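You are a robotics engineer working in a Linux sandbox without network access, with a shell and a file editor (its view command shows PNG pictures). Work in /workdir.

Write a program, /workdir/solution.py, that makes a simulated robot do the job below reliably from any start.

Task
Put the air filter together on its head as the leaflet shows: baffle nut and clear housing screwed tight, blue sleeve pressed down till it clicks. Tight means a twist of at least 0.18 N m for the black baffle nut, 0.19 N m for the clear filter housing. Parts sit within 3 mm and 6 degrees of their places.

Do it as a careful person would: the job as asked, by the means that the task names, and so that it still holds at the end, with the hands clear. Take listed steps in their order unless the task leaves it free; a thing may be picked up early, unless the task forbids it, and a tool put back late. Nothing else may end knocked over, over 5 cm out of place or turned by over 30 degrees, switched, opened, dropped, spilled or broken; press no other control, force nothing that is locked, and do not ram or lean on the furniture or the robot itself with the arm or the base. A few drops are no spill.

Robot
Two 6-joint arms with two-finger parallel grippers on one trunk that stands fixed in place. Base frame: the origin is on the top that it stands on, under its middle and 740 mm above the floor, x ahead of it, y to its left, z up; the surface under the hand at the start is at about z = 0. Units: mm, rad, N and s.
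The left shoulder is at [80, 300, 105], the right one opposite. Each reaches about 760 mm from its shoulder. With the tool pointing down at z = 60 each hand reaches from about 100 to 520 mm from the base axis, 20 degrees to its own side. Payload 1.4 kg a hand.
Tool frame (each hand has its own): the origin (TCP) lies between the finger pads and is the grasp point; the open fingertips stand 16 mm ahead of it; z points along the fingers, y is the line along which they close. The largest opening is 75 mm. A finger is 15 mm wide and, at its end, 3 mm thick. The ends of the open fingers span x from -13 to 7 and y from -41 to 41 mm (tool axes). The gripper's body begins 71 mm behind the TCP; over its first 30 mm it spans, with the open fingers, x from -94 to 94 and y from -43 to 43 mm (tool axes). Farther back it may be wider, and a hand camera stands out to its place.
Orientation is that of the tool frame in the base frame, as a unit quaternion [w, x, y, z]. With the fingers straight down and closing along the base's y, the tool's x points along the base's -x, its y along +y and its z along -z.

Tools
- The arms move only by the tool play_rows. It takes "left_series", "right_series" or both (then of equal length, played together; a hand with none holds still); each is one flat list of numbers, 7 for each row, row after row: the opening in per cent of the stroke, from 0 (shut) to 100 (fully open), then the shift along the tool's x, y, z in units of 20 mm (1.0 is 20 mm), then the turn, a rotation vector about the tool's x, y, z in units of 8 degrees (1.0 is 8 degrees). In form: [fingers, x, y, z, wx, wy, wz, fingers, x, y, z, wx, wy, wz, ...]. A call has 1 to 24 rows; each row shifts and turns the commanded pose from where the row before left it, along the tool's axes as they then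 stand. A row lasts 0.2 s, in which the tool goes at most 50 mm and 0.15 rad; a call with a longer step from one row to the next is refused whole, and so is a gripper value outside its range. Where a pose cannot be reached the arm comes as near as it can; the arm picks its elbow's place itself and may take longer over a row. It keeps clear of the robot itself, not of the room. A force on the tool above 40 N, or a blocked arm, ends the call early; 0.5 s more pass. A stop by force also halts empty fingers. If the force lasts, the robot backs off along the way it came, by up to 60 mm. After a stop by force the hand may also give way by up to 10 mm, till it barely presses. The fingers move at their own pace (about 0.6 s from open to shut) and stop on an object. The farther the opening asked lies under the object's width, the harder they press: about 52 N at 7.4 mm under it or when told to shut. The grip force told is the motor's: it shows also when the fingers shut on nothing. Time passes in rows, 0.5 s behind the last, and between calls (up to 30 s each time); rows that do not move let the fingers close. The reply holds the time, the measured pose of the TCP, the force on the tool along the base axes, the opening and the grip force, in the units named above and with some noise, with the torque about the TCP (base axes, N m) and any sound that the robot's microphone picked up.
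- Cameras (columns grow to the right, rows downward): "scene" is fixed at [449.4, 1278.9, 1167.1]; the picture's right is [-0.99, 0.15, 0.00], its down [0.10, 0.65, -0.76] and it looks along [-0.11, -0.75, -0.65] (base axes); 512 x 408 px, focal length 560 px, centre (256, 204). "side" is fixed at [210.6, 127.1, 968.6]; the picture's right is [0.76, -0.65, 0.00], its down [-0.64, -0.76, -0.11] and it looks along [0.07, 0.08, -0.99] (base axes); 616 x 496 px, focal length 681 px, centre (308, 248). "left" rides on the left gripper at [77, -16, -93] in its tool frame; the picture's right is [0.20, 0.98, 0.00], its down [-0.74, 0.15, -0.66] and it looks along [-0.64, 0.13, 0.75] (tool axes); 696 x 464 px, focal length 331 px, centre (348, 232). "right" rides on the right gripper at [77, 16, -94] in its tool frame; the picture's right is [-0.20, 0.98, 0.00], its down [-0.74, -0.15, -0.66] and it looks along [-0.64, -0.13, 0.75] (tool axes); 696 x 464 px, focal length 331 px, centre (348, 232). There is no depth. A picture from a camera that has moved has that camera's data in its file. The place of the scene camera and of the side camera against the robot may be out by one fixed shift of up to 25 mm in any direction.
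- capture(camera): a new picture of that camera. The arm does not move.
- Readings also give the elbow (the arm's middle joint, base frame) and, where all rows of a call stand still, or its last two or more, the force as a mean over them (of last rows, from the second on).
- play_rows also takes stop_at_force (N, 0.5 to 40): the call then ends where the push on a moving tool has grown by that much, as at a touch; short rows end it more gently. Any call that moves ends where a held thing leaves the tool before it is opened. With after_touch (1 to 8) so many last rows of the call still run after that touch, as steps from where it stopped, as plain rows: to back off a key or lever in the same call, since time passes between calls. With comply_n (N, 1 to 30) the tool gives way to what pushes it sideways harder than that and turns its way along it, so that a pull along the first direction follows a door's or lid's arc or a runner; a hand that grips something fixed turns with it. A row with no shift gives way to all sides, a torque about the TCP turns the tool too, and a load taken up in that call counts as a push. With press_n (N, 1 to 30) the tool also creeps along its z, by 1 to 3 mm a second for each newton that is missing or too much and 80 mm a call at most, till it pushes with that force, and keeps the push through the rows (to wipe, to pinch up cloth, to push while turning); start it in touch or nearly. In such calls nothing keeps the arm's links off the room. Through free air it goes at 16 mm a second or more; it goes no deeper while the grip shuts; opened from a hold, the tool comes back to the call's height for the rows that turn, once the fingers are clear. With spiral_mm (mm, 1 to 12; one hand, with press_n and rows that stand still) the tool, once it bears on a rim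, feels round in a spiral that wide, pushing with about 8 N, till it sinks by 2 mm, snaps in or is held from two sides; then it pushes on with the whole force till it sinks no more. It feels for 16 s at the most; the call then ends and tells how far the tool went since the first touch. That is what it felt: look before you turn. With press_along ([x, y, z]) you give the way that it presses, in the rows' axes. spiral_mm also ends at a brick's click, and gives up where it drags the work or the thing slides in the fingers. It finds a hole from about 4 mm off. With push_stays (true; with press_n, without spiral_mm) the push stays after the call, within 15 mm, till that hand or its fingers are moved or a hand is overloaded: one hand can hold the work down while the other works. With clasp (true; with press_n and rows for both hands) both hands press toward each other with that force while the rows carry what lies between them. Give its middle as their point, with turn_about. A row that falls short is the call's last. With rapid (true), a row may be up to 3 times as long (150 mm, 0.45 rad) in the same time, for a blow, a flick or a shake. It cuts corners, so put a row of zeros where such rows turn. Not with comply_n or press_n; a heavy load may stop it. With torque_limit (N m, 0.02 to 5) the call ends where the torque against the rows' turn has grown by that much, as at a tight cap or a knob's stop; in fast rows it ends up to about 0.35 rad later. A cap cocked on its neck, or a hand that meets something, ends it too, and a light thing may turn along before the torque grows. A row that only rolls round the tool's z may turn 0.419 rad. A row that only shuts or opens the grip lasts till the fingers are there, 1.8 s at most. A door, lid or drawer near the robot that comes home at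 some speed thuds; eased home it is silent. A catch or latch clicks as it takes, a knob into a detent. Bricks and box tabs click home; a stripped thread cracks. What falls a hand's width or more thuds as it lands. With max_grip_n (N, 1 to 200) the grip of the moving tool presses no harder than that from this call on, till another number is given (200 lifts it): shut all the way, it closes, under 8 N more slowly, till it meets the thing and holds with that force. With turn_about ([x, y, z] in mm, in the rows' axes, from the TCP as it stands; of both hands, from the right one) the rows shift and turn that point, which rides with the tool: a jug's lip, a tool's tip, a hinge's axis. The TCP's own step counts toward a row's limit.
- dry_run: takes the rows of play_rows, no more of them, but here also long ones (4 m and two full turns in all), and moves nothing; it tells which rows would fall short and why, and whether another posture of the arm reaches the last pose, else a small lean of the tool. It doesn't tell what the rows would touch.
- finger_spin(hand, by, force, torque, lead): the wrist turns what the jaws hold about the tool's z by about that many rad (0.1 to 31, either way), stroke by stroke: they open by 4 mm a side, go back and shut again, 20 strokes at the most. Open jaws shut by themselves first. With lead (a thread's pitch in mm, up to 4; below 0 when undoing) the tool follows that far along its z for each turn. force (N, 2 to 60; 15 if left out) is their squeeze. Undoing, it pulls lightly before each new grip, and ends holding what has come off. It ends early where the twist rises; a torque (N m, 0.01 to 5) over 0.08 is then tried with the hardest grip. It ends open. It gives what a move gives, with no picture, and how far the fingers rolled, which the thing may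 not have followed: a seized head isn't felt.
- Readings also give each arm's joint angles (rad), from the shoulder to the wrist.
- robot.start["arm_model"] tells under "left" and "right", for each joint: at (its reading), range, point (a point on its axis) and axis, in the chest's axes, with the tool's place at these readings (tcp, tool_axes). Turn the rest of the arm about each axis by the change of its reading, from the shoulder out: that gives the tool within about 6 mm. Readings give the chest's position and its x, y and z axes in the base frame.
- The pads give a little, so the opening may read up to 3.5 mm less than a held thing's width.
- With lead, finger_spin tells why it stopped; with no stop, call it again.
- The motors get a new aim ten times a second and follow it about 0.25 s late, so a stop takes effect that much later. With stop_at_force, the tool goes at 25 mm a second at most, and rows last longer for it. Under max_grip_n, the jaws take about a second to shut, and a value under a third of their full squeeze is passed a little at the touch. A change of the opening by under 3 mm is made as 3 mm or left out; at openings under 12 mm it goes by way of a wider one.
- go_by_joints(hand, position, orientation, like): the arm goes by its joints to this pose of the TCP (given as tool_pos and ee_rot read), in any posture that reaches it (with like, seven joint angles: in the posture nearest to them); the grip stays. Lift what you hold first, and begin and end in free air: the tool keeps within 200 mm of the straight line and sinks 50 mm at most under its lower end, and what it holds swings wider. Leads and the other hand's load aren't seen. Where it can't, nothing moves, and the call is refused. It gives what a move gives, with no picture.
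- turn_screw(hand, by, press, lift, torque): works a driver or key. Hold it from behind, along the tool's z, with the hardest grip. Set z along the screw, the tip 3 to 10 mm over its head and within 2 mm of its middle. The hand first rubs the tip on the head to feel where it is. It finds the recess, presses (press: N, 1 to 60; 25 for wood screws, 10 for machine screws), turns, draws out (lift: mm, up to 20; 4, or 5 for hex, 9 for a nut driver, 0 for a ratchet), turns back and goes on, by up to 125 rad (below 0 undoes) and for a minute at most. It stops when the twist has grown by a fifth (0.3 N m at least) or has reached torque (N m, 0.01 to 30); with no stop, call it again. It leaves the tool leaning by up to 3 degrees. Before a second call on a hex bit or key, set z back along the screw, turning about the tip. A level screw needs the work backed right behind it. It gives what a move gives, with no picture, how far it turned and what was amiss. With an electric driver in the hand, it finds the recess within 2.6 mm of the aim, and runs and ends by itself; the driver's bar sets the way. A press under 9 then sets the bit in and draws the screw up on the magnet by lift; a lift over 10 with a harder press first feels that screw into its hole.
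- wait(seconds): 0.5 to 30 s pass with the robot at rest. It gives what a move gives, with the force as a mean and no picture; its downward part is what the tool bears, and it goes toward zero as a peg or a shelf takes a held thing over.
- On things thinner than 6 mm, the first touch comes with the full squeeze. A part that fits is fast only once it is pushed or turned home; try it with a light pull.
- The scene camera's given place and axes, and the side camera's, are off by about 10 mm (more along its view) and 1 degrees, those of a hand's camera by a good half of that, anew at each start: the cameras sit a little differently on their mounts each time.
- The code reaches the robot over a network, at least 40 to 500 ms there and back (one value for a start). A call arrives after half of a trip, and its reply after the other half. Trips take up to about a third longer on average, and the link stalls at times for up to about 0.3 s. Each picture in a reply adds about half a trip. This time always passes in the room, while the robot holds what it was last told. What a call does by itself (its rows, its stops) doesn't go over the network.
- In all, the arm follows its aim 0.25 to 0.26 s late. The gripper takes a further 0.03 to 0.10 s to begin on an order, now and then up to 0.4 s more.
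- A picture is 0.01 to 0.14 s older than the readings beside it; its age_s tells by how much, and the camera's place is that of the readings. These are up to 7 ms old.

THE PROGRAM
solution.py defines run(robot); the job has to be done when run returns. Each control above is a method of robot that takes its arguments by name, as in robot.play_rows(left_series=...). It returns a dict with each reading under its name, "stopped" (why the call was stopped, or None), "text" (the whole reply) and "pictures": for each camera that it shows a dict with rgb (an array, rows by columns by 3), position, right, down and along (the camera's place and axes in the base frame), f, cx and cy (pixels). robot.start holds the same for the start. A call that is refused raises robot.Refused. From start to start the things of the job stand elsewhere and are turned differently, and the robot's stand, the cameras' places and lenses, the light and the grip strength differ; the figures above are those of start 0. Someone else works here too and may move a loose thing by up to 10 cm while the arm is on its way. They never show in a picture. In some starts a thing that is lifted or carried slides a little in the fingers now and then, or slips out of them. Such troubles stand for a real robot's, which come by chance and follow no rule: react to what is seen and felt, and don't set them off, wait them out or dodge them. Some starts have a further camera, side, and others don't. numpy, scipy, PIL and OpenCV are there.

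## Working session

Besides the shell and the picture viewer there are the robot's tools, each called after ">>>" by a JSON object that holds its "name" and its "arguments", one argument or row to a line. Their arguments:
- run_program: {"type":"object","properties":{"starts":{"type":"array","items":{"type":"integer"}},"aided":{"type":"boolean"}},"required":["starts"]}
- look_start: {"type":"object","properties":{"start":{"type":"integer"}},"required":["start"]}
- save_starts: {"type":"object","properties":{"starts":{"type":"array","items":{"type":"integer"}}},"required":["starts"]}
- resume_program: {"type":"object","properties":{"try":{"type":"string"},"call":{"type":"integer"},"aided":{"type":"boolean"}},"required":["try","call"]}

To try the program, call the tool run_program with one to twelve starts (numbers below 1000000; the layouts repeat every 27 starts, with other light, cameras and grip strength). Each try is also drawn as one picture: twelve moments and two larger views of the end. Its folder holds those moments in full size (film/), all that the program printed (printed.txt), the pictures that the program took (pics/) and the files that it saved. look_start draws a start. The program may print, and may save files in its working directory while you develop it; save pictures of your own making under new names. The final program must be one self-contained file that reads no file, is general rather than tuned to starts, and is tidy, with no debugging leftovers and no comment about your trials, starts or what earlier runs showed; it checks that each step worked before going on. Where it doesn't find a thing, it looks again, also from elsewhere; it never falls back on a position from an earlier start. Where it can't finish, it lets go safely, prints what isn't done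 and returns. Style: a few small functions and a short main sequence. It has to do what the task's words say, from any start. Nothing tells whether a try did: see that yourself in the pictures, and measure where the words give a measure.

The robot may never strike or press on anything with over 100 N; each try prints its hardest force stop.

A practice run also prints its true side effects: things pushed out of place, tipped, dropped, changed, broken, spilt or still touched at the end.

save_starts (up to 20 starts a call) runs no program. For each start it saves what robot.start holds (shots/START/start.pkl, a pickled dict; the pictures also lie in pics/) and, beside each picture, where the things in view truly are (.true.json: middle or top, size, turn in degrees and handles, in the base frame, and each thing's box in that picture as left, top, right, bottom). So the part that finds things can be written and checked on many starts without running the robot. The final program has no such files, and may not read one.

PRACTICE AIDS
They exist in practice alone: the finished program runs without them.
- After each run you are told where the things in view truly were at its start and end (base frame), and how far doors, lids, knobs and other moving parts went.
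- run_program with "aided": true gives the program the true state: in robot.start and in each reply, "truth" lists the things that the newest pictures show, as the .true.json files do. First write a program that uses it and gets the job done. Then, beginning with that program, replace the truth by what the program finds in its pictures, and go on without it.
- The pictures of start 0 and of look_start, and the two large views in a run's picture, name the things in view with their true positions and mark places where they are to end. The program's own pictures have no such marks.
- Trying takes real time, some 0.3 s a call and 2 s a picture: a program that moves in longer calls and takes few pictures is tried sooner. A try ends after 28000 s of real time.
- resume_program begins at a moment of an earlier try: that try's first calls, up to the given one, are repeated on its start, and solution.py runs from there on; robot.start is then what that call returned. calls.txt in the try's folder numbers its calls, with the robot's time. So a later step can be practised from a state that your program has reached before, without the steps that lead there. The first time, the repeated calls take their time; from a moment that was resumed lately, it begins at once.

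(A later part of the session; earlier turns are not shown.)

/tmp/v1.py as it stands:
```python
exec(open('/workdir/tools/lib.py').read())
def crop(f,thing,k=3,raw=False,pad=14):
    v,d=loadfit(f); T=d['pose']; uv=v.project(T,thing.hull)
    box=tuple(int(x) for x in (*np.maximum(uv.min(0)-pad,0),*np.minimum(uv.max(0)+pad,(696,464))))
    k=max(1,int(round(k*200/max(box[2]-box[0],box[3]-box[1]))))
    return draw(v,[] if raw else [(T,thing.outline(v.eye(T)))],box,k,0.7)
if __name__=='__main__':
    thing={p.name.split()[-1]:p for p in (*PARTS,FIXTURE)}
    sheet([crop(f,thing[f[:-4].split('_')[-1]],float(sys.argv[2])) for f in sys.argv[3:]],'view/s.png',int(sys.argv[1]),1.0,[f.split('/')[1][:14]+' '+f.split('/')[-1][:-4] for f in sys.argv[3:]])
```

```bash
cd /workdir; W=220 tools/lg runs/025_start269 "PLAN baffle" | head -120
```

```text
runs/025_start269
PLAN baffle nut -inf tilt 0 
DRAG [[0.7 -0.07 -0.71]
 [674.3 69.17 23.31]] [-82.22 36.61 0.]
#90 t=122 l p1 max_grip_n=20 [339.6 303.4 269.4] F -0.1 -0.1 0.6 M 0.02 0.04 0.03 op 0.0 24.7 
travel left [0.34 0.92 1.02 0.43 1.73 1.74] 2 short 0
#91 t=125 l p14 [670.1 66.6 62.6] F -8.6 4.5 -1.1 M -0.04 -0.01 -0.03 op 0.0 24.9 
 confirm 0.73 [685.45 62.63 -1.74]
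 m nut share 0.74 [-0.31 -0.35 -1.34 0.11 0.16 0.01] chi 0
 at baffle nut [685.7 61.94 6.]
#93 t=127 l p3 [675.2 63.7 30.6] F -7.6 3.3 -0.1 M 0.02 0.03 -0.07 op 0.0 24.5 
#94 t=129 l p6 press_n=3 [678.6 62.5 21.1] F -4.0 1.1 2.0 M 0.02 0.07 -0.03 op 0.0 24.7 
#95 t=132 l p12 press_n=3 [608.3 92.8 8.4] F 5.2 -3.3 1.5 M 0.03 -0.05 0.03 op 0.0 24.6 
#96 t=133 l p4 [596.4 97. 36.9] F -0.6 0.7 -2.5 M -0.03 -0.08 0.01 op 0.0 24.9 
travel left [0.63 -0.02 1.76 0.82 1.61 1.72] 4 short 0
#97 t=136 l p9 [371. 30.3 191.8] F 4.5 -2.7 1.1 M -0.05 -0.01 0.03 op 0.0 24.1 
 m head share 0.76 [-1.17 -1.39 0.08 -0.22 0.37 0.07] chi 2
INSPECT baffle nut 0.26 [0.19 0.11 104.38 -0.33 0.08 0.] colour 0.01
travel left [0.38 0.27 1.56 0.71 1.61 1.82] 2 short 0
#99 t=138 l p5 [494.8 88.1 158.2] F -4.1 1.1 -1.6 M 0.05 0.02 -0.03 op 0.0 25.5 
 sight baffle nut 0.43 [690.36 66.08 -3.96] 1.0
travel left [0.29 0.08 1.71 0.84 1.53 1.74] 2 short 0
#101 t=140 l p2 [444. 129.5 165.8] F 3.9 -0.3 2.2 M -0.01 -0.04 0.08 op 0.0 25.0 
 sight baffle nut 0.54 [694.97 66.95 -6.05] 1.0
 m nut share 0.91 [-4.21 -0.1 -2.33 0.08 0.25 -0.01] chi 0
 at baffle nut [692.25 66.44 6.]
travel left [0. -0.05 1.29 1.48 1.57 0.] 2 short 0
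#103 t=144 l p13 [336.5 300. 266.4] F -1.6 -1.5 -2.7 M 0.0 -0.06 0.08 op 0.0 24.6 
travel right [0. -0.05 1.29 1.48 1.57 0.] 2 short 0
#104 t=144 r p1 [336.4 -300.1 268.6] F -2.1 0.2 -3.8 M 0.05 -0.03 0.01 op 75.0 0.0 
PLAN baffle nut -inf tilt 0 
DRAG [[0.7 -0.07 -0.71]
 [681. 67.62 23.31]] [-82.22 36.61 0.]
#105 t=145 l p1 max_grip_n=20 [336.5 300.1 266.5] F 0.4 -1.1 -1.9 M 0.01 -0.06 0.02 op 0.0 24.6 
travel left [0.33 0.96 0.95 0.47 1.73 1.73] 2 short 0
#106 t=149 l p14 [679.1 67.1 64.4] F -10.9 3.9 -0.9 M 0.01 0.0 -0.06 op 0.0 25.0 
 confirm 0.76 [685.72 64.05 -1.12]
 m nut share 0.79 [-0.21 -0.36 -0.76 0.09 0.09 0.01] chi 0
 at baffle nut [685.82 63.42 6.]
#108 t=150 l p3 [673.8 64.4 31.2] F 2.6 -0.4 2.6 M 0.05 0.06 0.01 op 0.0 25.1 
#109 t=152 l p6 press_n=3 [678.2 62.7 21.2] F -1.4 0.6 2.5 M 0.04 0.03 -0.05 op 0.0 24.6 
#110 t=156 l p12 press_n=3 [606.1 94. 8.5] F 7.3 -2.7 0.6 M -0.02 -0.09 0.01 op 0.0 25.0 
#111 t=157 l p4 [594.6 97.3 35.6] F 0.2 0.6 -2.6 M -0.06 -0.08 0.01 op 0.0 24.5 
travel left [0.61 -0.08 1.87 0.71 1.58 1.69] 4 short 0
#112 t=160 l p9 [364.7 37. 187.6] F 2.0 -2.4 1.7 M -0.03 -0.05 -0.03 op 0.0 24.9 
 m head share 0.80 [-1.65 -1.62 0.13 -0.13 0.37 0.04] chi 3
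INSPECT baffle nut 0.26 [0.05 0.04 104.4 -0.14 -0.18 -0.] colour 0.00
travel left [0.3 0.17 1.77 0.52 1.49 1.9] 2 short 0
#114 t=162 l p5 [495.9 106.2 156.8] F -6.9 2.1 -2.4 M 0.05 0.03 0.02 op 0.0 24.6 
 sight baffle nut 0.43 [692.35 65.22 -4.33] 1.0
travel left [0.24 0.05 1.77 0.79 1.45 1.82] 2 short 0
#116 t=163 l p2 [449.5 142.3 168.6] F 3.6 -1.8 1.0 M -0.01 -0.09 0.06 op 0.0 24.9 
 sight baffle nut 0.00 [392.09 141.53 -3.07] 1.0
travel left [0.54 0.29 1.55 0.71 1.43 1.85] 2 short 0
#118 t=166 l p5 [435.8 -5.8 165.2] F -4.0 2.9 -2.0 M 0.01 0.04 -0.06 op 0.0 24.5 
 sight baffle nut 0.35 [693.98 67.28 -6.06] 1.0
travel left [-0.05 0.11 1.62 0.99 1.56 1.83] 2 short 0
#120 t=169 l p9 [473.4 276.9 174.1] F -4.0 0.1 -3.4 M 0.05 -0.04 -0.04 op 0.0 25.3 
 sight baffle nut 0.04 [199.21 386.77 -0.58] 1.0
travel left [0.21 -0. 1.66 1.36 1.3 1.89] 2 short 0
#122 t=171 l p6 [343. 153.9 189.8] F 4.3 0.2 2.4 M 0.06 -0.01 0.02 op 0.0 24.7 
 sight baffle nut 0.15 [-124.62 367.17 -0.44] 1.0
travel left [0.54 0.19 1.55 1.13 1.16 1.96] 2 short 0
#124 t=173 l p5 [346. 9.2 183.6] F -3.4 2.2 -1.6 M 0.03 0.03 0.0 op 0.0 25.2 
 sight baffle nut 0.09 [82.96 203.89 -0.71] 1.0
travel left [0.68 0.63 1.22 0.58 1.26 1.97] 2 short 0
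#126 t=175 l p6 [458.5 -139.2 155.5] F 2.0 -2.3 1.5 M 0.08 0.09 0.06 op 0.0 24.4 
 sight baffle nut 0.00 1.0
travel left [0.12 -0.04 1.65 1.46 1.73 1.79] 2 short 0
#128 t=179 l p13 [341.5 248.6 176.2] F 3.3 -0.5 2.4 M -0.07 0.0 0.02 op 0.0 24.9 
 sight baffle nut 0.18 [80.7 248.39 0.55] 1.0
travel left [-0.33 0.2 1.54 0.94 1.68 1.99] 2 short 0
#130 t=182 l p7 [493.1 423.9 168.1] F -4.5 -2.4 -2.9 M 0.05 0.05 0.03 op 0.0 24.6 
 sight baffle nut 0.07 [324.25 393.62 -0.82] 1.0
travel left [0.61 0.95 0.67 1.34 0.74 0.97] 2 short 0
#132 t=187 l p19 [380.2 -101.7 148.2] F -7.6 3.6 -3.2 M 0.11 -0.06 0.06 op 0.0 24.7 
 sight baffle nut 0.00 1.0
travel left [0.77 -0.75 2.12 1.47 1.46 1.01] 2 short 0
#134 t=191 l p13 [103.2 179.1 174.3] F 2.1 0.7 2.4 M -0.04 -0.01 -0.05 op 0.0 24.7 
 sight baffle nut 0.13 [169.97 457.44 2.67] 1.0
travel left [0.96 -0.33 2.05 1.02 1.26 0.92] 2 short 0
#136 t=192 l p4 [132.6 53. 161.6] F -0.1 2.2 -2.6 M 0.07 0.0 0.01 op 0.0 24.7 
 sight baffle nut 0.17 [290.67 -89.72 -1.27] 1.0
travel left [-0.52 -0.04 1.67 1.28 1.66 1.23] 2 short 0
#138 t=197 l p17 [337.4 420.3 173.4] F -3.7 -2.6 -3.7 M 0.04 -0.01 -0.03 op 0.0 25.2 
 sight baffle nut 0.00 1.0
travel left [1.03 0.28 1.59 0.83 1.04 1.06] 2 short 0
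#140 t=202 l p19 [173.2 -110.5 153.8] F 0.5 -0.1 1.3 M 0.07 0.01 0.06 op 0.0 24.5 
 sight baffle nut 0.17 [287.84 -84.7 -1.12] 1.0
travel left [-0.86 -0.36 1.9 1.46 1.7 1.15] 2 short 0
#142 t=207 l p21 [202.9 430.1 172.9] F 0.7 2.0 -0.6 M 0.01 -0.06 -0.02 op 0.0 24.4 
 sight baffle nut 0.12 [71.8 318.24 5.66] 1.0
 m nut share 0.88 [-1.97 -0.27 -2.5 0.1 0.28 0.01] chi 0
 at baffle nut [691.89 64.39 6.]
travel left [0. -0.05 1.29 1.48 1.57 0.] 2 short 0
#144 t=212 l p18 [335.6 298.6 267.] F -3.2 0.5 -4.4 M 0.02 -0.05 0.01 op 0.0 24.4 
travel right [0. -0.05 1.29 1.48 1.57 0.] 2 short 0
#145 t=213 r p1 [336.6 -301. 268.4] F -0.4 0.9 0.8 M 0.03 -0.01 -0.05 op 75.0 0.1 
PLAN baffle nut -inf tilt 0 
DRAG [[0.7 -0.07 -0.71]
 [680.63 65.57 23.31]] [-82.22 36.61 0.]
#146 t=214 l p1 max_grip_n=20 [335.6 298.6 267.1] F -1.5 0.1 -3.2 M -0.03 -0.04 0.03 op 0.0 24.7 
travel left [0.34 0.96 0.94 0.47 1.73 1.74] 2 short 0
#147 t=217 l p14 [673.9 62.4 59.8] F -9.9 3.8 0.0 M 0.06 0.12 -0.07 op 0.0 24.8 
 confirm 0.79 [687.85 64.07 -0.96]
 m nut share 0.75 [0.33 -0.08 -1.2 0.1 0.21 -0.01] chi 0
 at baffle nut [688.92 63.68 6.]
#149 t=219 l p2 [679.8 64.2 32.9] F 5.7 -1.9 0.9 M 0.0 0.09 -0.07 op 0.0 24.3 
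#150 t=220 l p1 [677.2 65.1 26.1] F 6.6 -3.9 -1.4 M 0.02 0.06 -0.05 op 0.0 24.8 
#151 t=221 l p1 [678.1 66.1 31.9] F 11.1 -3.7 -0.8 M 0.01 0.07 -0.04 op 0.0 25.1 
#152 t=222 l p6 press_n=3 [680.6 65.4 21.9] F -6.0 2.5 1.9 M 0.05 -0.02 -0.01 op 0.0 25.1 
#153 t=226 l p12 press_n=3 [613.6 95.4 8.1] F 6.8 -4.2 2.1 M 0.08 -0.04 -0.01 op 0.0 24.8 
#154 t=227 l p4 [600.6 99.5 33.6] F -0.6 -0.4 -2.4 M -0.08 -0.06 0.02 op 0.0 25.1 
travel left [0.52 -0.14 1.99 0.58 1.41 1.63] 2 short 0
#155 t=230 l p9 [367.7 45.9 181.9] F 1.1 -1.1 1.0 M -0.04 -0.09 0.0 op 0.0 25.1 
 m head share 0.81 [-2.25 -2.2 0.26 -0.16 0.4 -0.14] chi 4
INSPECT baffle nut 0.19 [0.08 0.18 104.27 -0.21 -0.19 0.] colour 0.00
travel left [0.3 0.17 1.8 0.49 1.49 1.88] 2 short 0
#157 t=232 l p5 [491.1 105.6 150.6] F -2.8 1.1 0.5 M 0.03 0.05 -0.03 op 0.0 25.0 
 sight baffle nut 0.42 [692.35 67.26 -4.31] 1.0
```

```bash
cd /workdir; grep -n "" runs/025_start267/log.txt | grep -B22 -A8 "stopped on its way" | cut -c1-230
```

```text
429:#245 t=474 l play_r5  [346.8 211.6 156.6]  F 0.7 0.0 1.4 M 0.08 0.03 0.03 op 64.8 0.1  
430:  sight filter housing 0.00 [634.84 101.24  41.16] 0.0
431:travel left [-0.65  0.31  1.5   0.93  1.19  0.93] 2 short 0
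432:#247 t=478 l play_r9  [446.9 470.2 144.6]  F -2.7 -2.8 -1.3 M -0.1 0.02 0.0 op 64.8 0.0  
433:  sight filter housing 0.00  0.0
434:travel left [0.32 0.57 1.23 0.92 1.03 1.03] 2 short 0
435:#249 t=484 l play_r14  [471.2  42.6 138.5]  F -4.9 2.0 -0.3 M 0.03 -0.01 -0.03 op 64.8 0.0  
436:  sight filter housing 0.00  0.0
437:travel left [-0.56  0.21  1.43  1.41  1.62  0.92] 2 short 0
438:#251 t=488 l play_r14  [349.1 444.4 161. ]  F 2.8 0.1 1.9 M 0.03 -0.04 0.05 op 64.8 0.0  
439:  sight filter housing 0.00  0.0
440:travel left [0.46 0.46 1.28 1.31 1.02 0.88] 4 short 0
441:#253 t=492 l play_r14  [343.6  28.7 155. ]  F 0.5 -0.1 1.9 M -0.04 0.04 0.01 op 64.8 0.1  
442:  sight filter housing 0.00  0.0
443:travel left [ 0.46 -0.32  1.98  1.5   1.29  1.13] 2 short 0
444:#255 t=496 l play_r7  [170.5 152.4 173.5]  F 2.2 0.3 1.3 M -0.05 0.04 -0.02 op 64.8 0.1  
445:  sight filter housing 0.27 [  2.89 406.87  24.2 ] 0.0
446:travel left [-0.85 -0.28  1.91  1.42  1.73  1.15] 2 short 0
447:#257 t=502 l play_r13  [200.2 439.1 158.2]  F 1.6 0.0 0.7 M -0.05 0.01 -0.02 op 64.8 0.1  
448:  sight filter housing 0.29 [ 67.94 389.59  27.15] 0.0
449:travel left [0.61 0.05 1.92 1.13 0.88 1.21] 4 short 0
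450:#259 t=508 l play_r16  [252.3  90.8 134.7]  F 0.6 4.0 5.0 M 0.38 -0.49 0.41 op 64.5 0.1 stopped in row 16 (left hand): the force on the tool passed its limit at 49 N (the readings are from after the {'stops so far': '1, the ha
451:TROUBLE filter housing the arm was stopped on its way
452:travel left [ 0.57 -0.09  1.71  1.21  1.84  0.9 ] 2 short 0
453:#260 t=510 l play_r8  [309.8 148.1 175.9]  F -0.3 -0.6 -1.7 M -0.01 0.03 0.0 op 64.8 0.1  {'stops so far': '1, the hardest at 49 N'}
454:  measure filter head share 0.86 [-0.05  0.9  -0.33  0.17 -0.02 -0.  ] chi 0
455:INSPECT filter housing 0.63 [ 0.13 -0.18 60.52 -0.24 -0.18  0.  ] colour 0.48
456:STROKE 0.0 240.00000000000003
457:#262 t=512 l play_r1 max_grip_n=60 [310.2 147.7 176.4]  F 0.2 -0.4 -1.3 M -0.02 0.02 0.02 op 64.8 0.0  {'stops so far': '1, the hardest at 49 N'}
458:way out [12.85 12.85 21.75] [8.56 8.56 7.67]
459:travel left [ 0.35 -0.15  1.75  1.3   1.57  1.97] 4 short 0
```

```bash
cd /workdir; W=200 tools/lg runs/025_start267 "PLAN filter housing" | head -100; W=200 tools/lg runs/025_start296 "PLAN baffle" | grep -vE "^travel" | head -50
```

```text
runs/025_start267
PLAN filter housing -8.0 tilt 115 [[0.85 0.52 0.]
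 [182.78 -127.67 23.4]]
#184 t=388 l p1 max_grip_n=60 [325.3 141.6 188.9] F -3.6 1.8 -2.8 M -0.02 -0.01 0.04 op 64.5 0.1 
travel left [0.4 0.49 1.28 1.05 1.26 -0.75] 4 short 0
#185 t=394 l p22 [455.8 113.5 106.5] F -5.4 3.5 -1.7 M 0.03 -0.01 0.05 op 64.5 0.0 
 confirm 0.19 [427.39 146.78 19.08]
TROUBLE filter housing it is no longer in its place
travel left [0.32 0.09 1.52 1.37 1.22 -0.91] 4 short 0
#187 t=397 l p10 [339.4 183. 174.9] F -3.6 0.5 -0.9 M 0.09 0.02 0.07 op 64.5 0.0 
 m head share 0.75 [0.54 -0.33 -0.37 -0.07 0. 0.03] chi 0
INSPECT filter housing 0.21 [0.17 -0.12 53.95 -0.1 -0.09 0.] colour 0.23
travel left [0.43 0.36 1.26 1.36 1.55 -0.89] 4 short 0
#189 t=400 l p5 [414.9 169. 160.4] F 1.3 -0.1 0.9 M -0.05 0.01 -0.07 op 64.5 0.1 
 sight filter housing 0.71 [479.83 237.35 24.78] 0.0
 m housing share 0.75 [-0.95 0.12 0.21 0. 0.23 0.11] chi 1
 at filter housing [471.32 186.94 23.4]
PLAN filter housing -4.7 tilt -77 
#191 t=405 l p1 max_grip_n=60 [414.3 168.5 159.3] F -0.8 -0.1 0.3 M -0.04 -0.01 -0.03 op 64.5 0.0 
travel left [0.34 0.35 1.46 1.17 1.83 1.75] 4 short 0
#192 t=410 l p24 [446.4 163.3 112.9] F -2.4 1.2 -1.7 M -0.02 0.03 -0.05 op 64.5 0.1 
 confirm 0.72 [477.63 237.05 24.29]
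 m housing share 0.71 [-0.83 0.01 0.48 0.06 0.15 0.13] chi 0
 at filter housing [469.09 186.99 23.4]
#194 t=413 l p4 [461.7 177.2 60.4] F 1.8 -2.5 2.1 M 0.07 0.01 0.09 op 64.5 0.1 
#195 t=414 l p1 [459.4 174.8 57.4] F -0.9 -1.0 2.0 M 0.03 -0.01 0.01 op 64.5 0.1 
 m housing share 0.68 [-0.35 -0.39 1.37 0.08 0.09 -0.] chi 1
#197 t=415 l p2 [463.7 176.7 37.8] F -5.7 0.9 -0.8 M 0.03 -0.09 0.07 op 64.5 0.1 
 m housing share 0.71 [-0.23 -0.46 -2.22 -0.23 0.25 -0.02] chi 4
#199 t=417 l p1 [465.1 178.3 31.3] F 2.2 -1.3 1.2 M 0.03 0.04 -0.06 op 64.5 0.0 
#200 t=418 l p1 [464.9 178.7 28.9] F 1.7 -0.9 1.4 M -0.03 0.07 -0.01 op 64.5 0.0 
#201 t=419 l p1 [465. 179.1 29.3] F 0.8 0.4 0.4 M -0.06 0.01 -0.04 op 64.5 0.0 
#202 t=421 l p1 max_grip_n=45 [465.4 179.4 30.3] F 0.3 -0.4 0.0 M 0.02 0.0 0.02 op 45.9 39.7 
#203 t=422 l p1 [464.9 180.3 37.4] F 0.1 0.7 -2.2 M 0.02 -0.04 0.01 op 45.9 40.3 
#204 t=424 l p4 [445.1 162.7 111.1] F 0.4 1.7 -2.2 M -0.02 -0.01 -0.03 op 45.9 39.6 
 m housing share 0.56 [-0.32 0.11 -1.38 -0.09 -0.5 -0.] chi 1
 m housing share 0.59 [-0.6 0.22 -2.63 -0.24 -1.69 -0.] chi 1
travel left [-0.12 0.21 2.05 1.25 0.23 1.2] 4 short 0
#206 t=428 l p16 [338.5 162.6 192.5] rel [-0.4 2.1 133.6] F -0.1 -0.5 1.3 M 0.07 0.1 0.0 op 45.9 40.0 
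 TRUTH middle [1. 2. 183.] tilt 1 believed [-2. 0.1 183.6] tilt 1.3 lower face [-1.7 1.2 133.6]
 TRUTH middle [1. 2. 183.] tilt 1 believed [-2. 0.1 183.6] tilt 1.3 lower face [-1.7 1.2 133.6]
 m housing share 0.56 [0.3 0.07 0.03 -0.04 0.1 0.] chi 1
 m housing share 0.58 [0.39 0.05 0.2 0.07 0.26 0.] chi 0
 m head share 0.21 [-1.86 2.12 -0.73 0.42 0.37 -0.09] chi 1
align miss [-0.27 2.2 133.7]
#208 t=430 l p1 [340.2 162.4 188.7] rel [-0.4 0. 130.] F -3.0 -3.1 0.0 M 0.07 0.04 0.02 op 45.9 39.5 
 TRUTH middle [3. 2. 180.] tilt 1 believed [-0.4 -0. 180.] tilt 0.3 lower face [-0.3 -0.3 130.]
#209 t=431 l p1 [341.5 162.8 189.] rel [0.7 -0.7 130.4] F -3.2 -2.3 -0.9 M 0.02 0.01 -0.01 op 45.9 39.4 
 TRUTH middle [4. 2. 180.] tilt 1 believed [0.9 0.3 180.4] tilt 0.4 lower face [1. 0.1 130.4]
#210 t=432 l p1 [341.1 162.6 189.7] rel [0.4 -0.5 131.] F 4.1 3.2 -1.6 M 0.05 0.01 -0.02 op 45.9 39.8 
 TRUTH middle [3. 2. 180.] tilt 1 believed [0.5 0.2 181.] tilt 0.3 lower face [0.7 -0.1 131.]
 TRUTH middle [3. 2. 180.] tilt 1 believed [0.5 0.2 181.] tilt 0.3 lower face [0.7 -0.1 131.]
 m housing share 0.58 [0.1 0.13 -0.2 -0.02 0. -0.] chi 1
 m housing share 0.58 [-0.04 0.12 -0.58 -0.03 -0.21 -0.] chi 0
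 m head share 0.22 [-2.33 1.96 -0.36 0.41 0.49 -0.08] chi 1
align miss [0.42 -0.5 130.88]
CHECKPOINT over_housing call 211
#212 t=434 l p1 [340.2 161.9 187.] rel [-0.8 -0. 128.2] F 0.7 0.8 0.7 M -0.02 -0.01 -0.01 op 45.9 40.1 
 TRUTH middle [3. 2. 178.] tilt 1 believed [-0.4 -0.5 178.2] tilt 0.1 lower face [-0.5 -0.6 128.2]
#213 t=435 l p1 [341.2 163.5 182.8] rel [0.9 0.4 124.] F -1.5 -2.6 0.7 M -0.01 0.01 -0.02 op 45.9 40.0 
 TRUTH middle [3. 2. 174.] tilt 1 believed [0.5 1. 174.] tilt 0.2 lower face [0.4 1. 124.]
#214 t=436 l p1 [340.9 162.3 178.5] rel [-0. -0.5 119.7] F -1.0 -1.2 2.3 M 0.07 0.02 -0.03 op 45.9 39.7 
 TRUTH middle [4. 2. 170.] tilt 1 believed [0.3 -0.1 169.7] tilt 0.3 lower face [0.4 -0.4 119.7]
#215 t=437 l p1 [340. 162.2 171.9] rel [-0.5 0.3 113.] F 2.7 2.0 -0.9 M -0.13 -0.04 0.02 op 45.9 40.1 
 TRUTH middle [3. 2. 163.] tilt 1 believed [-0.6 -0.2 163.] tilt 0.1 lower face [-0.6 -0.1 113.]
#216 t=438 l p1 [340.2 161.7 168.1] rel [-0.5 -0.3 109.2] F -1.0 -0.4 1.7 M -0.08 -0.03 0.02 op 45.9 40.2 
 TRUTH middle [3. 2. 159.] tilt 1 believed [-0.4 -0.7 159.2] tilt 0.3 lower face [-0.1 -0.6 109.2]
#217 t=439 l p1 [340.5 162.1 162.3] rel [-0.5 0. 103.5] F 0.3 -0.6 1.4 M -0.03 0.02 0.01 op 45.9 40.0 
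 TRUTH middle [4. 2. 153.] tilt 1 believed [-0.1 -0.3 153.5] tilt 0.2 lower face [-0.4 -0.3 103.5]
#218 t=440 l p1 [340.7 162.1 158.2] rel [-0.5 -0.1 99.3] F 0.0 -1.0 1.6 M -0.03 0.02 0.03 op 45.9 39.8 
 TRUTH middle [4. 2. 149.] tilt 1 believed [0. -0.3 149.3] tilt 0.4 lower face [-0.3 -0.4 99.3]
#219 t=441 l p1 [339.7 162.7 152.7] rel [-0.3 1.1 93.9] F -1.6 -1.9 1.2 M -0.07 0.05 0.03 op 45.9 40.0 
 TRUTH middle [3. 2. 143.] tilt 1 believed [-0.9 0.4 143.9] tilt 0.2 lower face [-1. 0.5 93.9]
#220 t=442 l p1 [340.3 162.1 146.] rel [-0.5 0.1 87.1] F 2.3 3.2 -2.5 M 0.03 0.02 -0.05 op 45.9 39.9 
 TRUTH middle [3. 2. 136.] tilt 1 believed [-0.4 -0.3 137.1] tilt 0.1 lower face [-0.5 -0.3 87.1]
#221 t=444 l p1 [340.4 162.1 142.1] rel [-0.2 0.1 83.3] F -0.1 0.4 1.2 M 0.03 0.03 -0.02 op 45.9 39.7 
 TRUTH middle [3. 2. 133.] tilt 1 believed [-0.2 -0.2 133.3] tilt 0.2 lower face [-0.2 -0.1 83.3]
#222 t=444 l p1 [340.3 162.6 136.5] rel [-0.1 0.7 77.6] F -0.4 -1.0 1.2 M 0.04 0.02 -0.04 op 45.9 39.4 
 TRUTH middle [3. 2. 127.] tilt 1 believed [-0.4 0.2 127.6] tilt 0.3 lower face [-0.5 0.4 77.6]
#223 t=446 l p1 [340.3 162.9 131.6] rel [-0. 0.6 72.8] F -1.9 -1.2 1.9 M 0.04 0.07 -0.02 op 45.9 39.7 
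 TRUTH middle [3. 2. 122.] tilt 1 believed [-0.3 0.5 122.8] tilt 0.1 lower face [-0.4 0.4 72.8]
#224 t=447 l p1 [340.7 161.8 126.1] rel [-0.6 -0.5 67.3] F -0.7 0.5 1.6 M 0.02 0.03 -0.05 op 45.9 40.3 
 TRUTH middle [4. 1. 116.] tilt 1 believed [0.1 -0.7 117.3] tilt 0.2 lower face [-0.1 -0.7 67.3]
#225 t=448 l p1 [341.1 162.7 125.3] rel [0. -0.2 66.6] F -2.9 -0.6 3.1 M 0.17 0.07 -0.07 op 45.9 40.3 
 TRUTH middle [4. 1. 116.] tilt 1 believed [0.4 0.2 116.6] tilt 0.5 lower face [0.2 -0.1 66.6]
#226 t=449 l p1 [341.2 162.6 125.3] rel [-0.2 -0.9 66.6] F -1.0 2.8 4.4 M 0.25 0.06 -0.12 op 45.9 39.1 
 TRUTH middle [4. 1. 116.] tilt 1 believed [0.6 0. 116.6] tilt 1.0 lower face [0.5 -0.8 66.6]
#227 t=450 l p1 [341.4 162.4 125.1] rel [-0.2 -0.8 66.3] F -5.3 -0.6 2.9 M 0.04 0.04 -0.01 op 45.9 39.9 
 TRUTH middle [4. 1. 116.] tilt 1 believed [0.7 -0.1 116.3] tilt 0.8 lower face [0.4 -0.8 66.3]
#228 t=451 l p1 [341.4 162.6 125.] rel [0.1 -0.8 66.3] F -1.4 0.9 3.8 M -0.02 0.12 -0.05 op 45.9 39.2 
 TRUTH middle [4. 1. 116.] tilt 1 believed [0.8 0.1 116.3] tilt 0.7 lower face [0.6 -0.5 66.3]
#229 t=452 l p1 [341.2 162.6 124.7] rel [0.1 -0.6 66.] F 0.2 1.8 3.6 M 0.06 0.11 0.0 op 45.9 40.2 
 TRUTH middle [4. 1. 116.] tilt 1 believed [0.6 0.1 116.] tilt 0.5 lower face [0.5 -0.3 66.]
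#230 t=453 l p1 [341.2 162.5 124.2] rel [0.1 -0.7 65.5] F 0.4 1.2 6.2 M 0.17 0.15 -0.06 op 45.9 39.2 
 TRUTH middle [4. 1. 116.] tilt 1 believed [0.7 -0. 115.5] tilt 0.5 lower face [0.5 -0.4 65.5]
#231 t=454 l p1 [341. 162.4 123.8] rel [-0. -0.5 65.1] F 1.4 2.4 3.9 M 0.01 0.16 -0.01 op 45.9 39.6 
 TRUTH middle [4. 1. 116.] tilt 1 believed [0.4 -0.1 115.1] tilt 0.3 lower face [0.3 -0.4 65.1]
#232 t=455 l p1 [340.8 162.1 123.4] rel [-0.4 -0.5 64.7] F -3.0 -2.5 7.5 M 0.07 0.19 0.0 op 45.9 39.5 
 TRUTH middle [4. 1. 116.] tilt 1 believed [0.2 -0.4 114.7] tilt 0.3 lower face [0.1 -0.7 64.7]
#233 t=456 l p1 max_grip_n=60 [338.8 163.1 112.2] F -2.4 -2.7 0.2 M -0.08 -0.01 0.04 op 64.8 0.0 
runs/025_start296
PLAN baffle nut -inf tilt 0 
DRAG [[0.7 -0.07 -0.71]
 [673.38 65.66 23.31]] [-82.22 36.61 0.]
#85 t=107 l p1 max_grip_n=20 [337.3 303.9 266.5] F 0.0 -0.7 -0.2 M -0.03 0.02 0.02 op 0.0 0.1 
#86 t=110 l p14 [672.6 66.6 63.5] F -1.9 0.3 0.8 M 0.1 0.07 0.0 op 0.0 0.1 
 confirm 0.81 [686.24 64.12 -0.88]
 m nut share 0.80 [0.16 -0.06 -0.73 0.07 0.11 -0.01] chi 0
 at baffle nut [686.81 63.86 6.]
#88 t=112 l p3 [674.6 64.1 32.8] F 1.8 -0.5 2.3 M 0.03 0.05 -0.03 op 0.0 0.0 
#89 t=112 l p1 [676. 65.5 30.2] F 0.8 -0.9 2.2 M 0.04 0.05 -0.03 op 0.0 0.0 
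#90 t=114 l p6 press_n=3 [679.5 63.5 20.8] F -3.2 2.0 2.7 M 0.04 0.01 -0.05 op 0.0 0.0 
#91 t=117 l p12 press_n=3 [612. 93.5 7.] F 6.5 -3.7 3.2 M 0.07 -0.05 -0.02 op 0.0 0.1 
#92 t=118 l p4 [597.3 99.3 27.8] F -1.7 1.1 -2.4 M -0.05 -0.05 0.01 op 0.0 0.0 
#93 t=121 l p9 [366.6 37. 182.3] F 4.3 -1.4 2.8 M 0.02 0.02 0.03 op 0.0 0.1 
 m head share 0.77 [2.15 1.81 0.16 0.25 -0.42 -0.03] chi 3
INSPECT baffle nut 0.20 [0.04 0.77 104.09 -0.36 0.08 -0.] colour 0.00
#95 t=123 l p6 [499.3 122.1 154.8] F -5.5 2.4 -1.3 M 0.03 -0.02 -0.07 op 0.0 0.1 
 sight baffle nut 0.65 [685.18 64.36 0.9] 1.0
 m nut share 0.90 [-0.18 0.04 0.63 -0.02 -0.09 -0.] chi 0
 at baffle nut [684.58 64.51 6.]
#97 t=127 l p16 [339.4 298.6 266.2] F -0.3 -1.1 -2.1 M 0.0 -0.02 0.01 op 0.0 0.1 
#98 t=128 r p1 [338.3 -300. 268.8] F -2.8 0.2 -5.6 M -0.05 -0.07 -0.02 op 75.1 0.1 
PLAN baffle nut -inf tilt 0 
DRAG [[0.7 -0.07 -0.71]
 [673.33 65.69 23.31]] [-82.22 36.61 0.]
#99 t=129 l p1 max_grip_n=20 [339.4 298.6 266.3] F 0.2 -1.4 -0.9 M -0.04 -0.03 0.0 op 0.0 0.0 
#100 t=132 l p14 [670.4 66.6 64.4] F 7.1 -2.8 0.6 M 0.01 0.08 -0.05 op 0.0 0.0 
 confirm 0.78 [685.95 62.82 0.24]
 m nut share 0.83 [0.04 -0.15 0.15 0.05 -0.02 0.] chi 0
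 at baffle nut [685.93 62.54 6.]
#102 t=134 l p3 [674.7 64.5 31.8] F 2.3 -0.6 2.4 M 0.01 0.07 -0.05 op 0.0 0.1 
#103 t=136 l p6 press_n=3 [678.2 62.6 20.9] F 1.7 -0.4 2.3 M 0.05 0.07 -0.06 op 0.0 0.0 
#104 t=138 l p12 press_n=3 [610.6 91.9 7.2] F 6.9 -3.6 2.4 M 0.03 -0.04 -0.04 op 0.0 0.0 
#105 t=140 l p4 [598.3 96.9 28.8] F -1.7 0.4 -2.3 M -0.08 -0.06 -0.01 op 0.0 0.0 
#106 t=142 l p9 [368.4 43.6 184.1] F 4.5 -1.3 1.6 M 0.0 -0.06 0.05 op 0.0 0.1 
 m head share 0.78 [2.04 2.03 -0.07 0.13 -0.33 -0.14] chi 3
INSPECT baffle nut 0.22 [0.01 0.24 104.24 -0.27 0.24 -0.] colour 0.00
#108 t=144 l p5 [503.1 118.7 155.4] F 1.5 -0.5 1.4 M 0.06 -0.03 0.01 op 0.0 0.1 
 sight baffle nut 0.62 [683.86 64.67 2.1] 1.0
 m nut share 0.86 [0.15 -0.06 1.37 -0.04 -0.18 -0.01] chi 0
 at baffle nut [683.09 64.83 6.]
#110 t=148 l p14 [339.3 297.9 267.7] F -1.2 0.0 -3.5 M -0.04 -0.07 0.0 op 0.0 0.0 
#111 t=149 r p1 [335.9 -299.7 266.8] F 2.8 0.0 3.2 M 0.04 0.04 0.03 op 75.1 0.1 
PLAN baffle nut -inf tilt 0 
DRAG [[0.7 -0.07 -0.71]
 [671.84 66.01 23.31]] [-82.22 36.61 0.]
#112 t=150 l p1 max_grip_n=20 [339.3 298. 268.1] F -0.4 0.3 -1.9 M -0.03 -0.07 0.04 op 0.0 0.1 
#113 t=153 l p14 [668.1 66.5 64.6] F -9.0 4.4 -1.4 M 0.01 -0.05 -0.03 op 0.0 0.0 
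 confirm 0.83 [684.46 62.69 -1.4]
```

```bash
cd /workdir; W=200 tools/lg runs/025_start267 "^#233" | head -24; ls runs/025_start267/fits | grep -E "^(20[5-9]|21[01]|23[3-9])" | grep pkl;  W=200 tools/lg runs/025_start296 "PLAN baffle" | grep -E "PLAN|at baffle|TROUBLE" | head -50
```

```text
runs/025_start267
#233 t=456 l p1 max_grip_n=60 [338.8 163.1 112.2] F -2.4 -2.7 0.2 M -0.08 -0.01 0.04 op 64.8 0.0 
 NOW clear filter housing [363.0, 158.0, 116.0] tilt 2
way out [22.41 20.9 16.72] [6.73 7.21 5.78]
#234 t=458 l p5 [339.6 238.8 129.4] F -3.0 -3.8 -0.2 M 0.08 -0.24 0.09 op 64.8 0.0 
travel left [-0.29 0.44 1.82 1.5 0.59 0.75] 2 short 0
#235 t=459 l p3 [344.4 223.7 140.4] F -0.3 -0.4 -3.0 M -0.03 -0.1 0.04 op 64.8 0.1 
 m head share 0.79 [-2.93 0.97 -0.02 0.13 0.08 -0.2] chi 5
INSPECT filter housing 0.28 [-0.16 -0.49 64.19 -0.62 -0.1 0.] colour 0.46
travel left [-0.54 0.45 1.67 1.17 0.63 0.77] 2 short 0
#237 t=462 l p5 [412.3 333.7 125.8] F 4.0 3.9 -0.8 M -0.07 -0.05 0.02 op 64.8 0.0 
 sight filter housing 0.07 [609.5 148.64 22.81] 0.0
travel left [-0.55 0.48 1.43 1.15 0.81 0.9] 2 short 0
#239 t=465 l p3 [455. 378.5 144.2] F -4.0 -3.7 -1.3 M -0.03 -0.09 -0.05 op 64.8 0.2 
 sight filter housing 0.00 0.0
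travel left [-0.13 0.45 1.45 1.03 0.86 1.04] 2 short 0
#241 t=467 l p5 [475.8 217.3 140.7] F 3.8 1.7 0.3 M -0.06 0.02 -0.04 op 64.8 0.1 
 sight filter housing 0.00 [549.09 167.38 3.66] 1.0
travel left [-0.47 0.11 1.62 1.47 1.23 1.02] 2 short 0
#243 t=470 l p6 [338.1 337.7 171.5] F 2.9 1.3 -0.2 M 0.0 -0.09 -0.05 op 64.8 0.0 
 sight filter housing 0.21 [67.53 305.61 24.39] 0.0
travel left [-0.13 0.21 1.7 1.38 0.95 0.97] 2 short 0
#245 t=474 l p5 [346.8 211.6 156.6] F 0.7 0.0 1.4 M 0.08 0.03 0.03 op 64.8 0.1 
 sight filter housing 0.00 [634.84 101.24 41.16] 0.0
205_053_housing.pkl
205_054_housing.pkl
207_055_housing.pkl
207_056_housing.pkl
207_057_head.pkl
211_058_housing.pkl
211_059_housing.pkl
211_060_head.pkl
236_061_head.pkl
236_062_housing.pkl
238_sight_housing.pkl
PLAN baffle nut -inf tilt 0 
 at baffle nut [686.81 63.86 6.]
 at baffle nut [684.58 64.51 6.]
PLAN baffle nut -inf tilt 0 
 at baffle nut [685.93 62.54 6.]
 at baffle nut [683.09 64.83 6.]
PLAN baffle nut -inf tilt 0 
 at baffle nut [685.09 62.28 6.]
 at baffle nut [683.89 66.93 6.]
PLAN baffle nut -inf tilt 0 
 at baffle nut [686.03 63.18 6.]
 at baffle nut [686.68 64.62 6.]
PLAN baffle nut -inf tilt 0 
 at baffle nut [684.31 63.7 6.]
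 at baffle nut [681.76 64.98 6.]
PLAN baffle nut -5.6 tilt 45 
 at baffle nut [689.22 64.22 6.]
PLAN filter housing -4.0 tilt 77 
PLAN guard sleeve -2.8 tilt 37 
TROUBLE guard sleeve it is no longer in its place
PLAN guard sleeve -3.2 tilt 55 
TROUBLE guard sleeve it did not go on
```

```bash
cd /workdir; d=runs/025_start267/fits; python3 /tmp/v3.py 2 0.6 $d/207_057_head.jpg $d/211_060_head.jpg $d/236_061_head.jpg $d/236_062_housing.jpg; cat /tmp/v3.py
```

```text
exec(open('/tmp/v1.py').read().split("if __name__")[0])
thing={p.name.split()[-1]:p for p in (*PARTS,FIXTURE)}
ims=[];names=[]
for f in sys.argv[3:]:
    t=thing[f[:-4].split('_')[-1]]; v,d=loadfit(f); T=d['pose']
    ims.append(draw(v,[] if T is None else [(T,t.outline(v.eye(T)))],None,1,0.7)); names.append(f.split('/')[1][4:14]+' '+f.split('/')[-1][:-4]+' %.2f'%d['share'])
sheet(ims,'view/s.png',int(sys.argv[1]),float(sys.argv[2]),names)Traceback (most recent call last):
  File "/tmp/v3.py", line 5, in <module>
    t=thing[f[:-4].split('_')[-1]]; v,d=loadfit(f); T=d['pose']
                                        ~~~~~~~^^^
  File "<string>", line 41, in loadfit
_pickle.UnpicklingError: invalid load key, '\xff'.
```

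View /workdir/view/s.png

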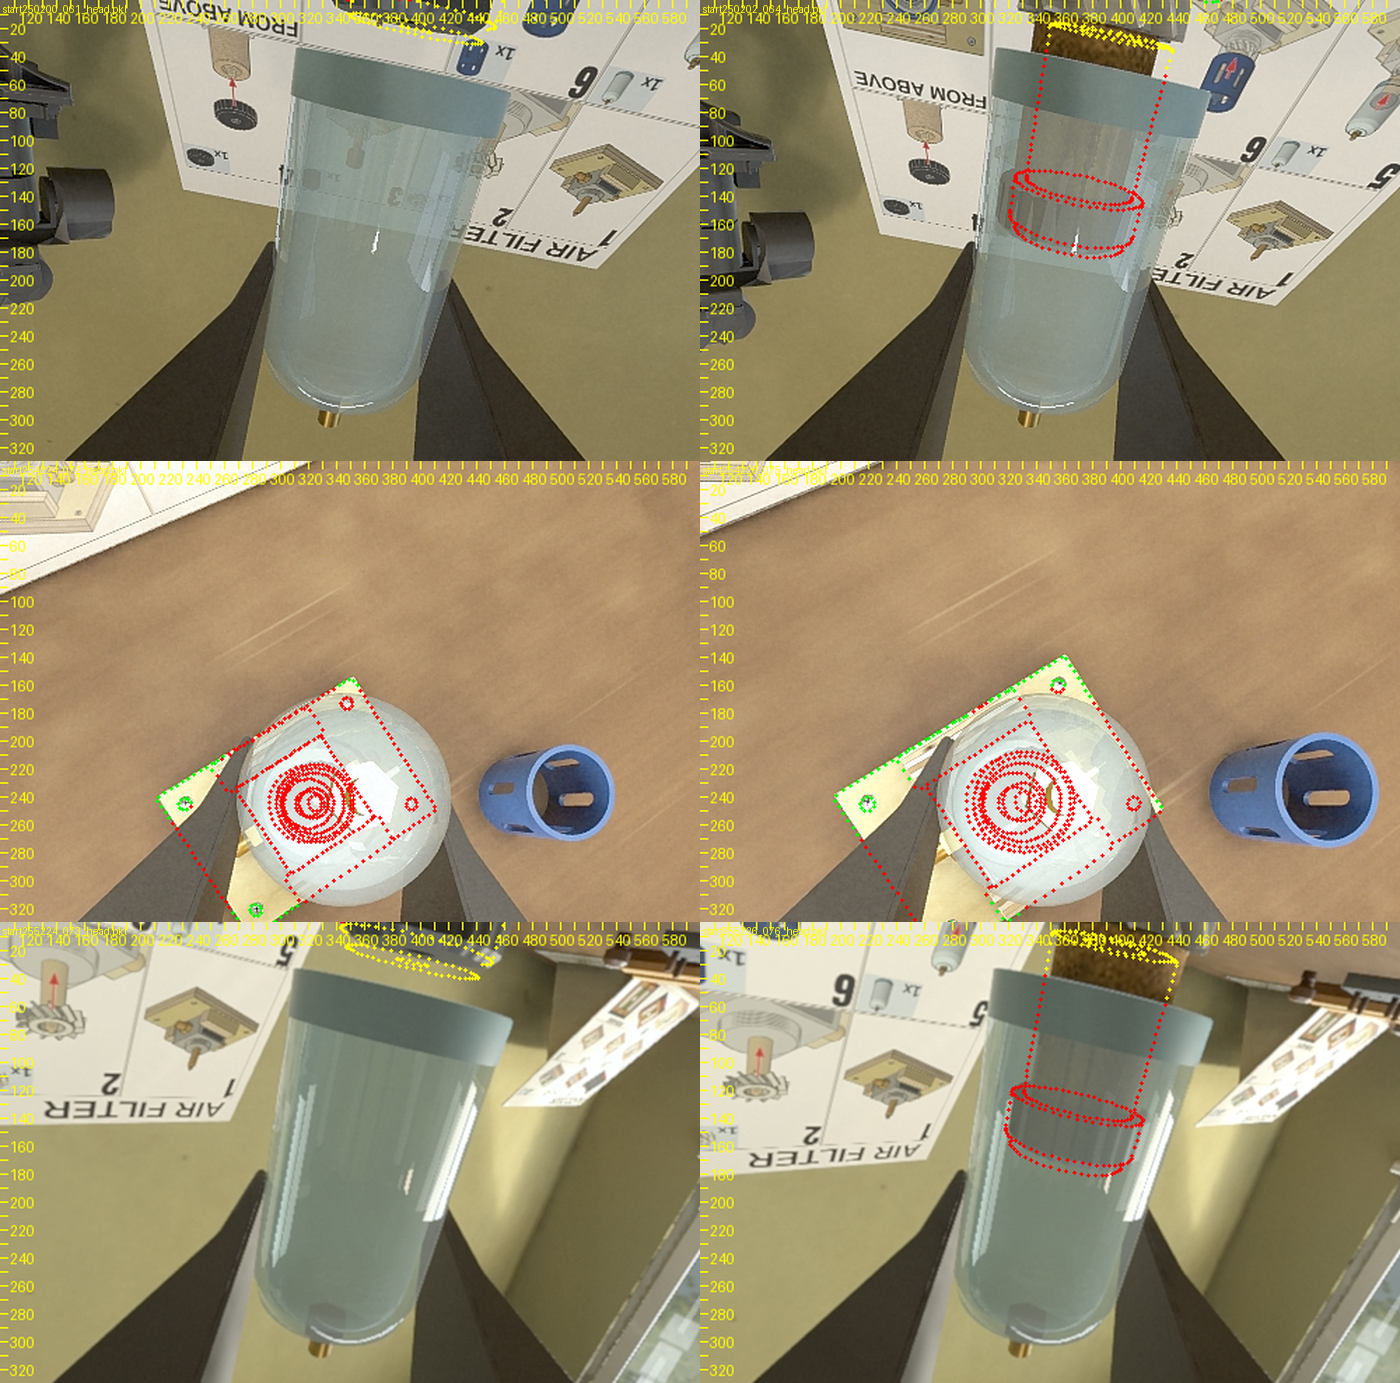

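```bash
cd /workdir; d=runs/025_start267/fits; python3 /tmp/v3.py 2 0.9 $d/207_057_head.pkl $d/211_060_head.pkl $d/236_061_head.pkl $d/236_062_housing.pkl
```

```text
(no output)
```

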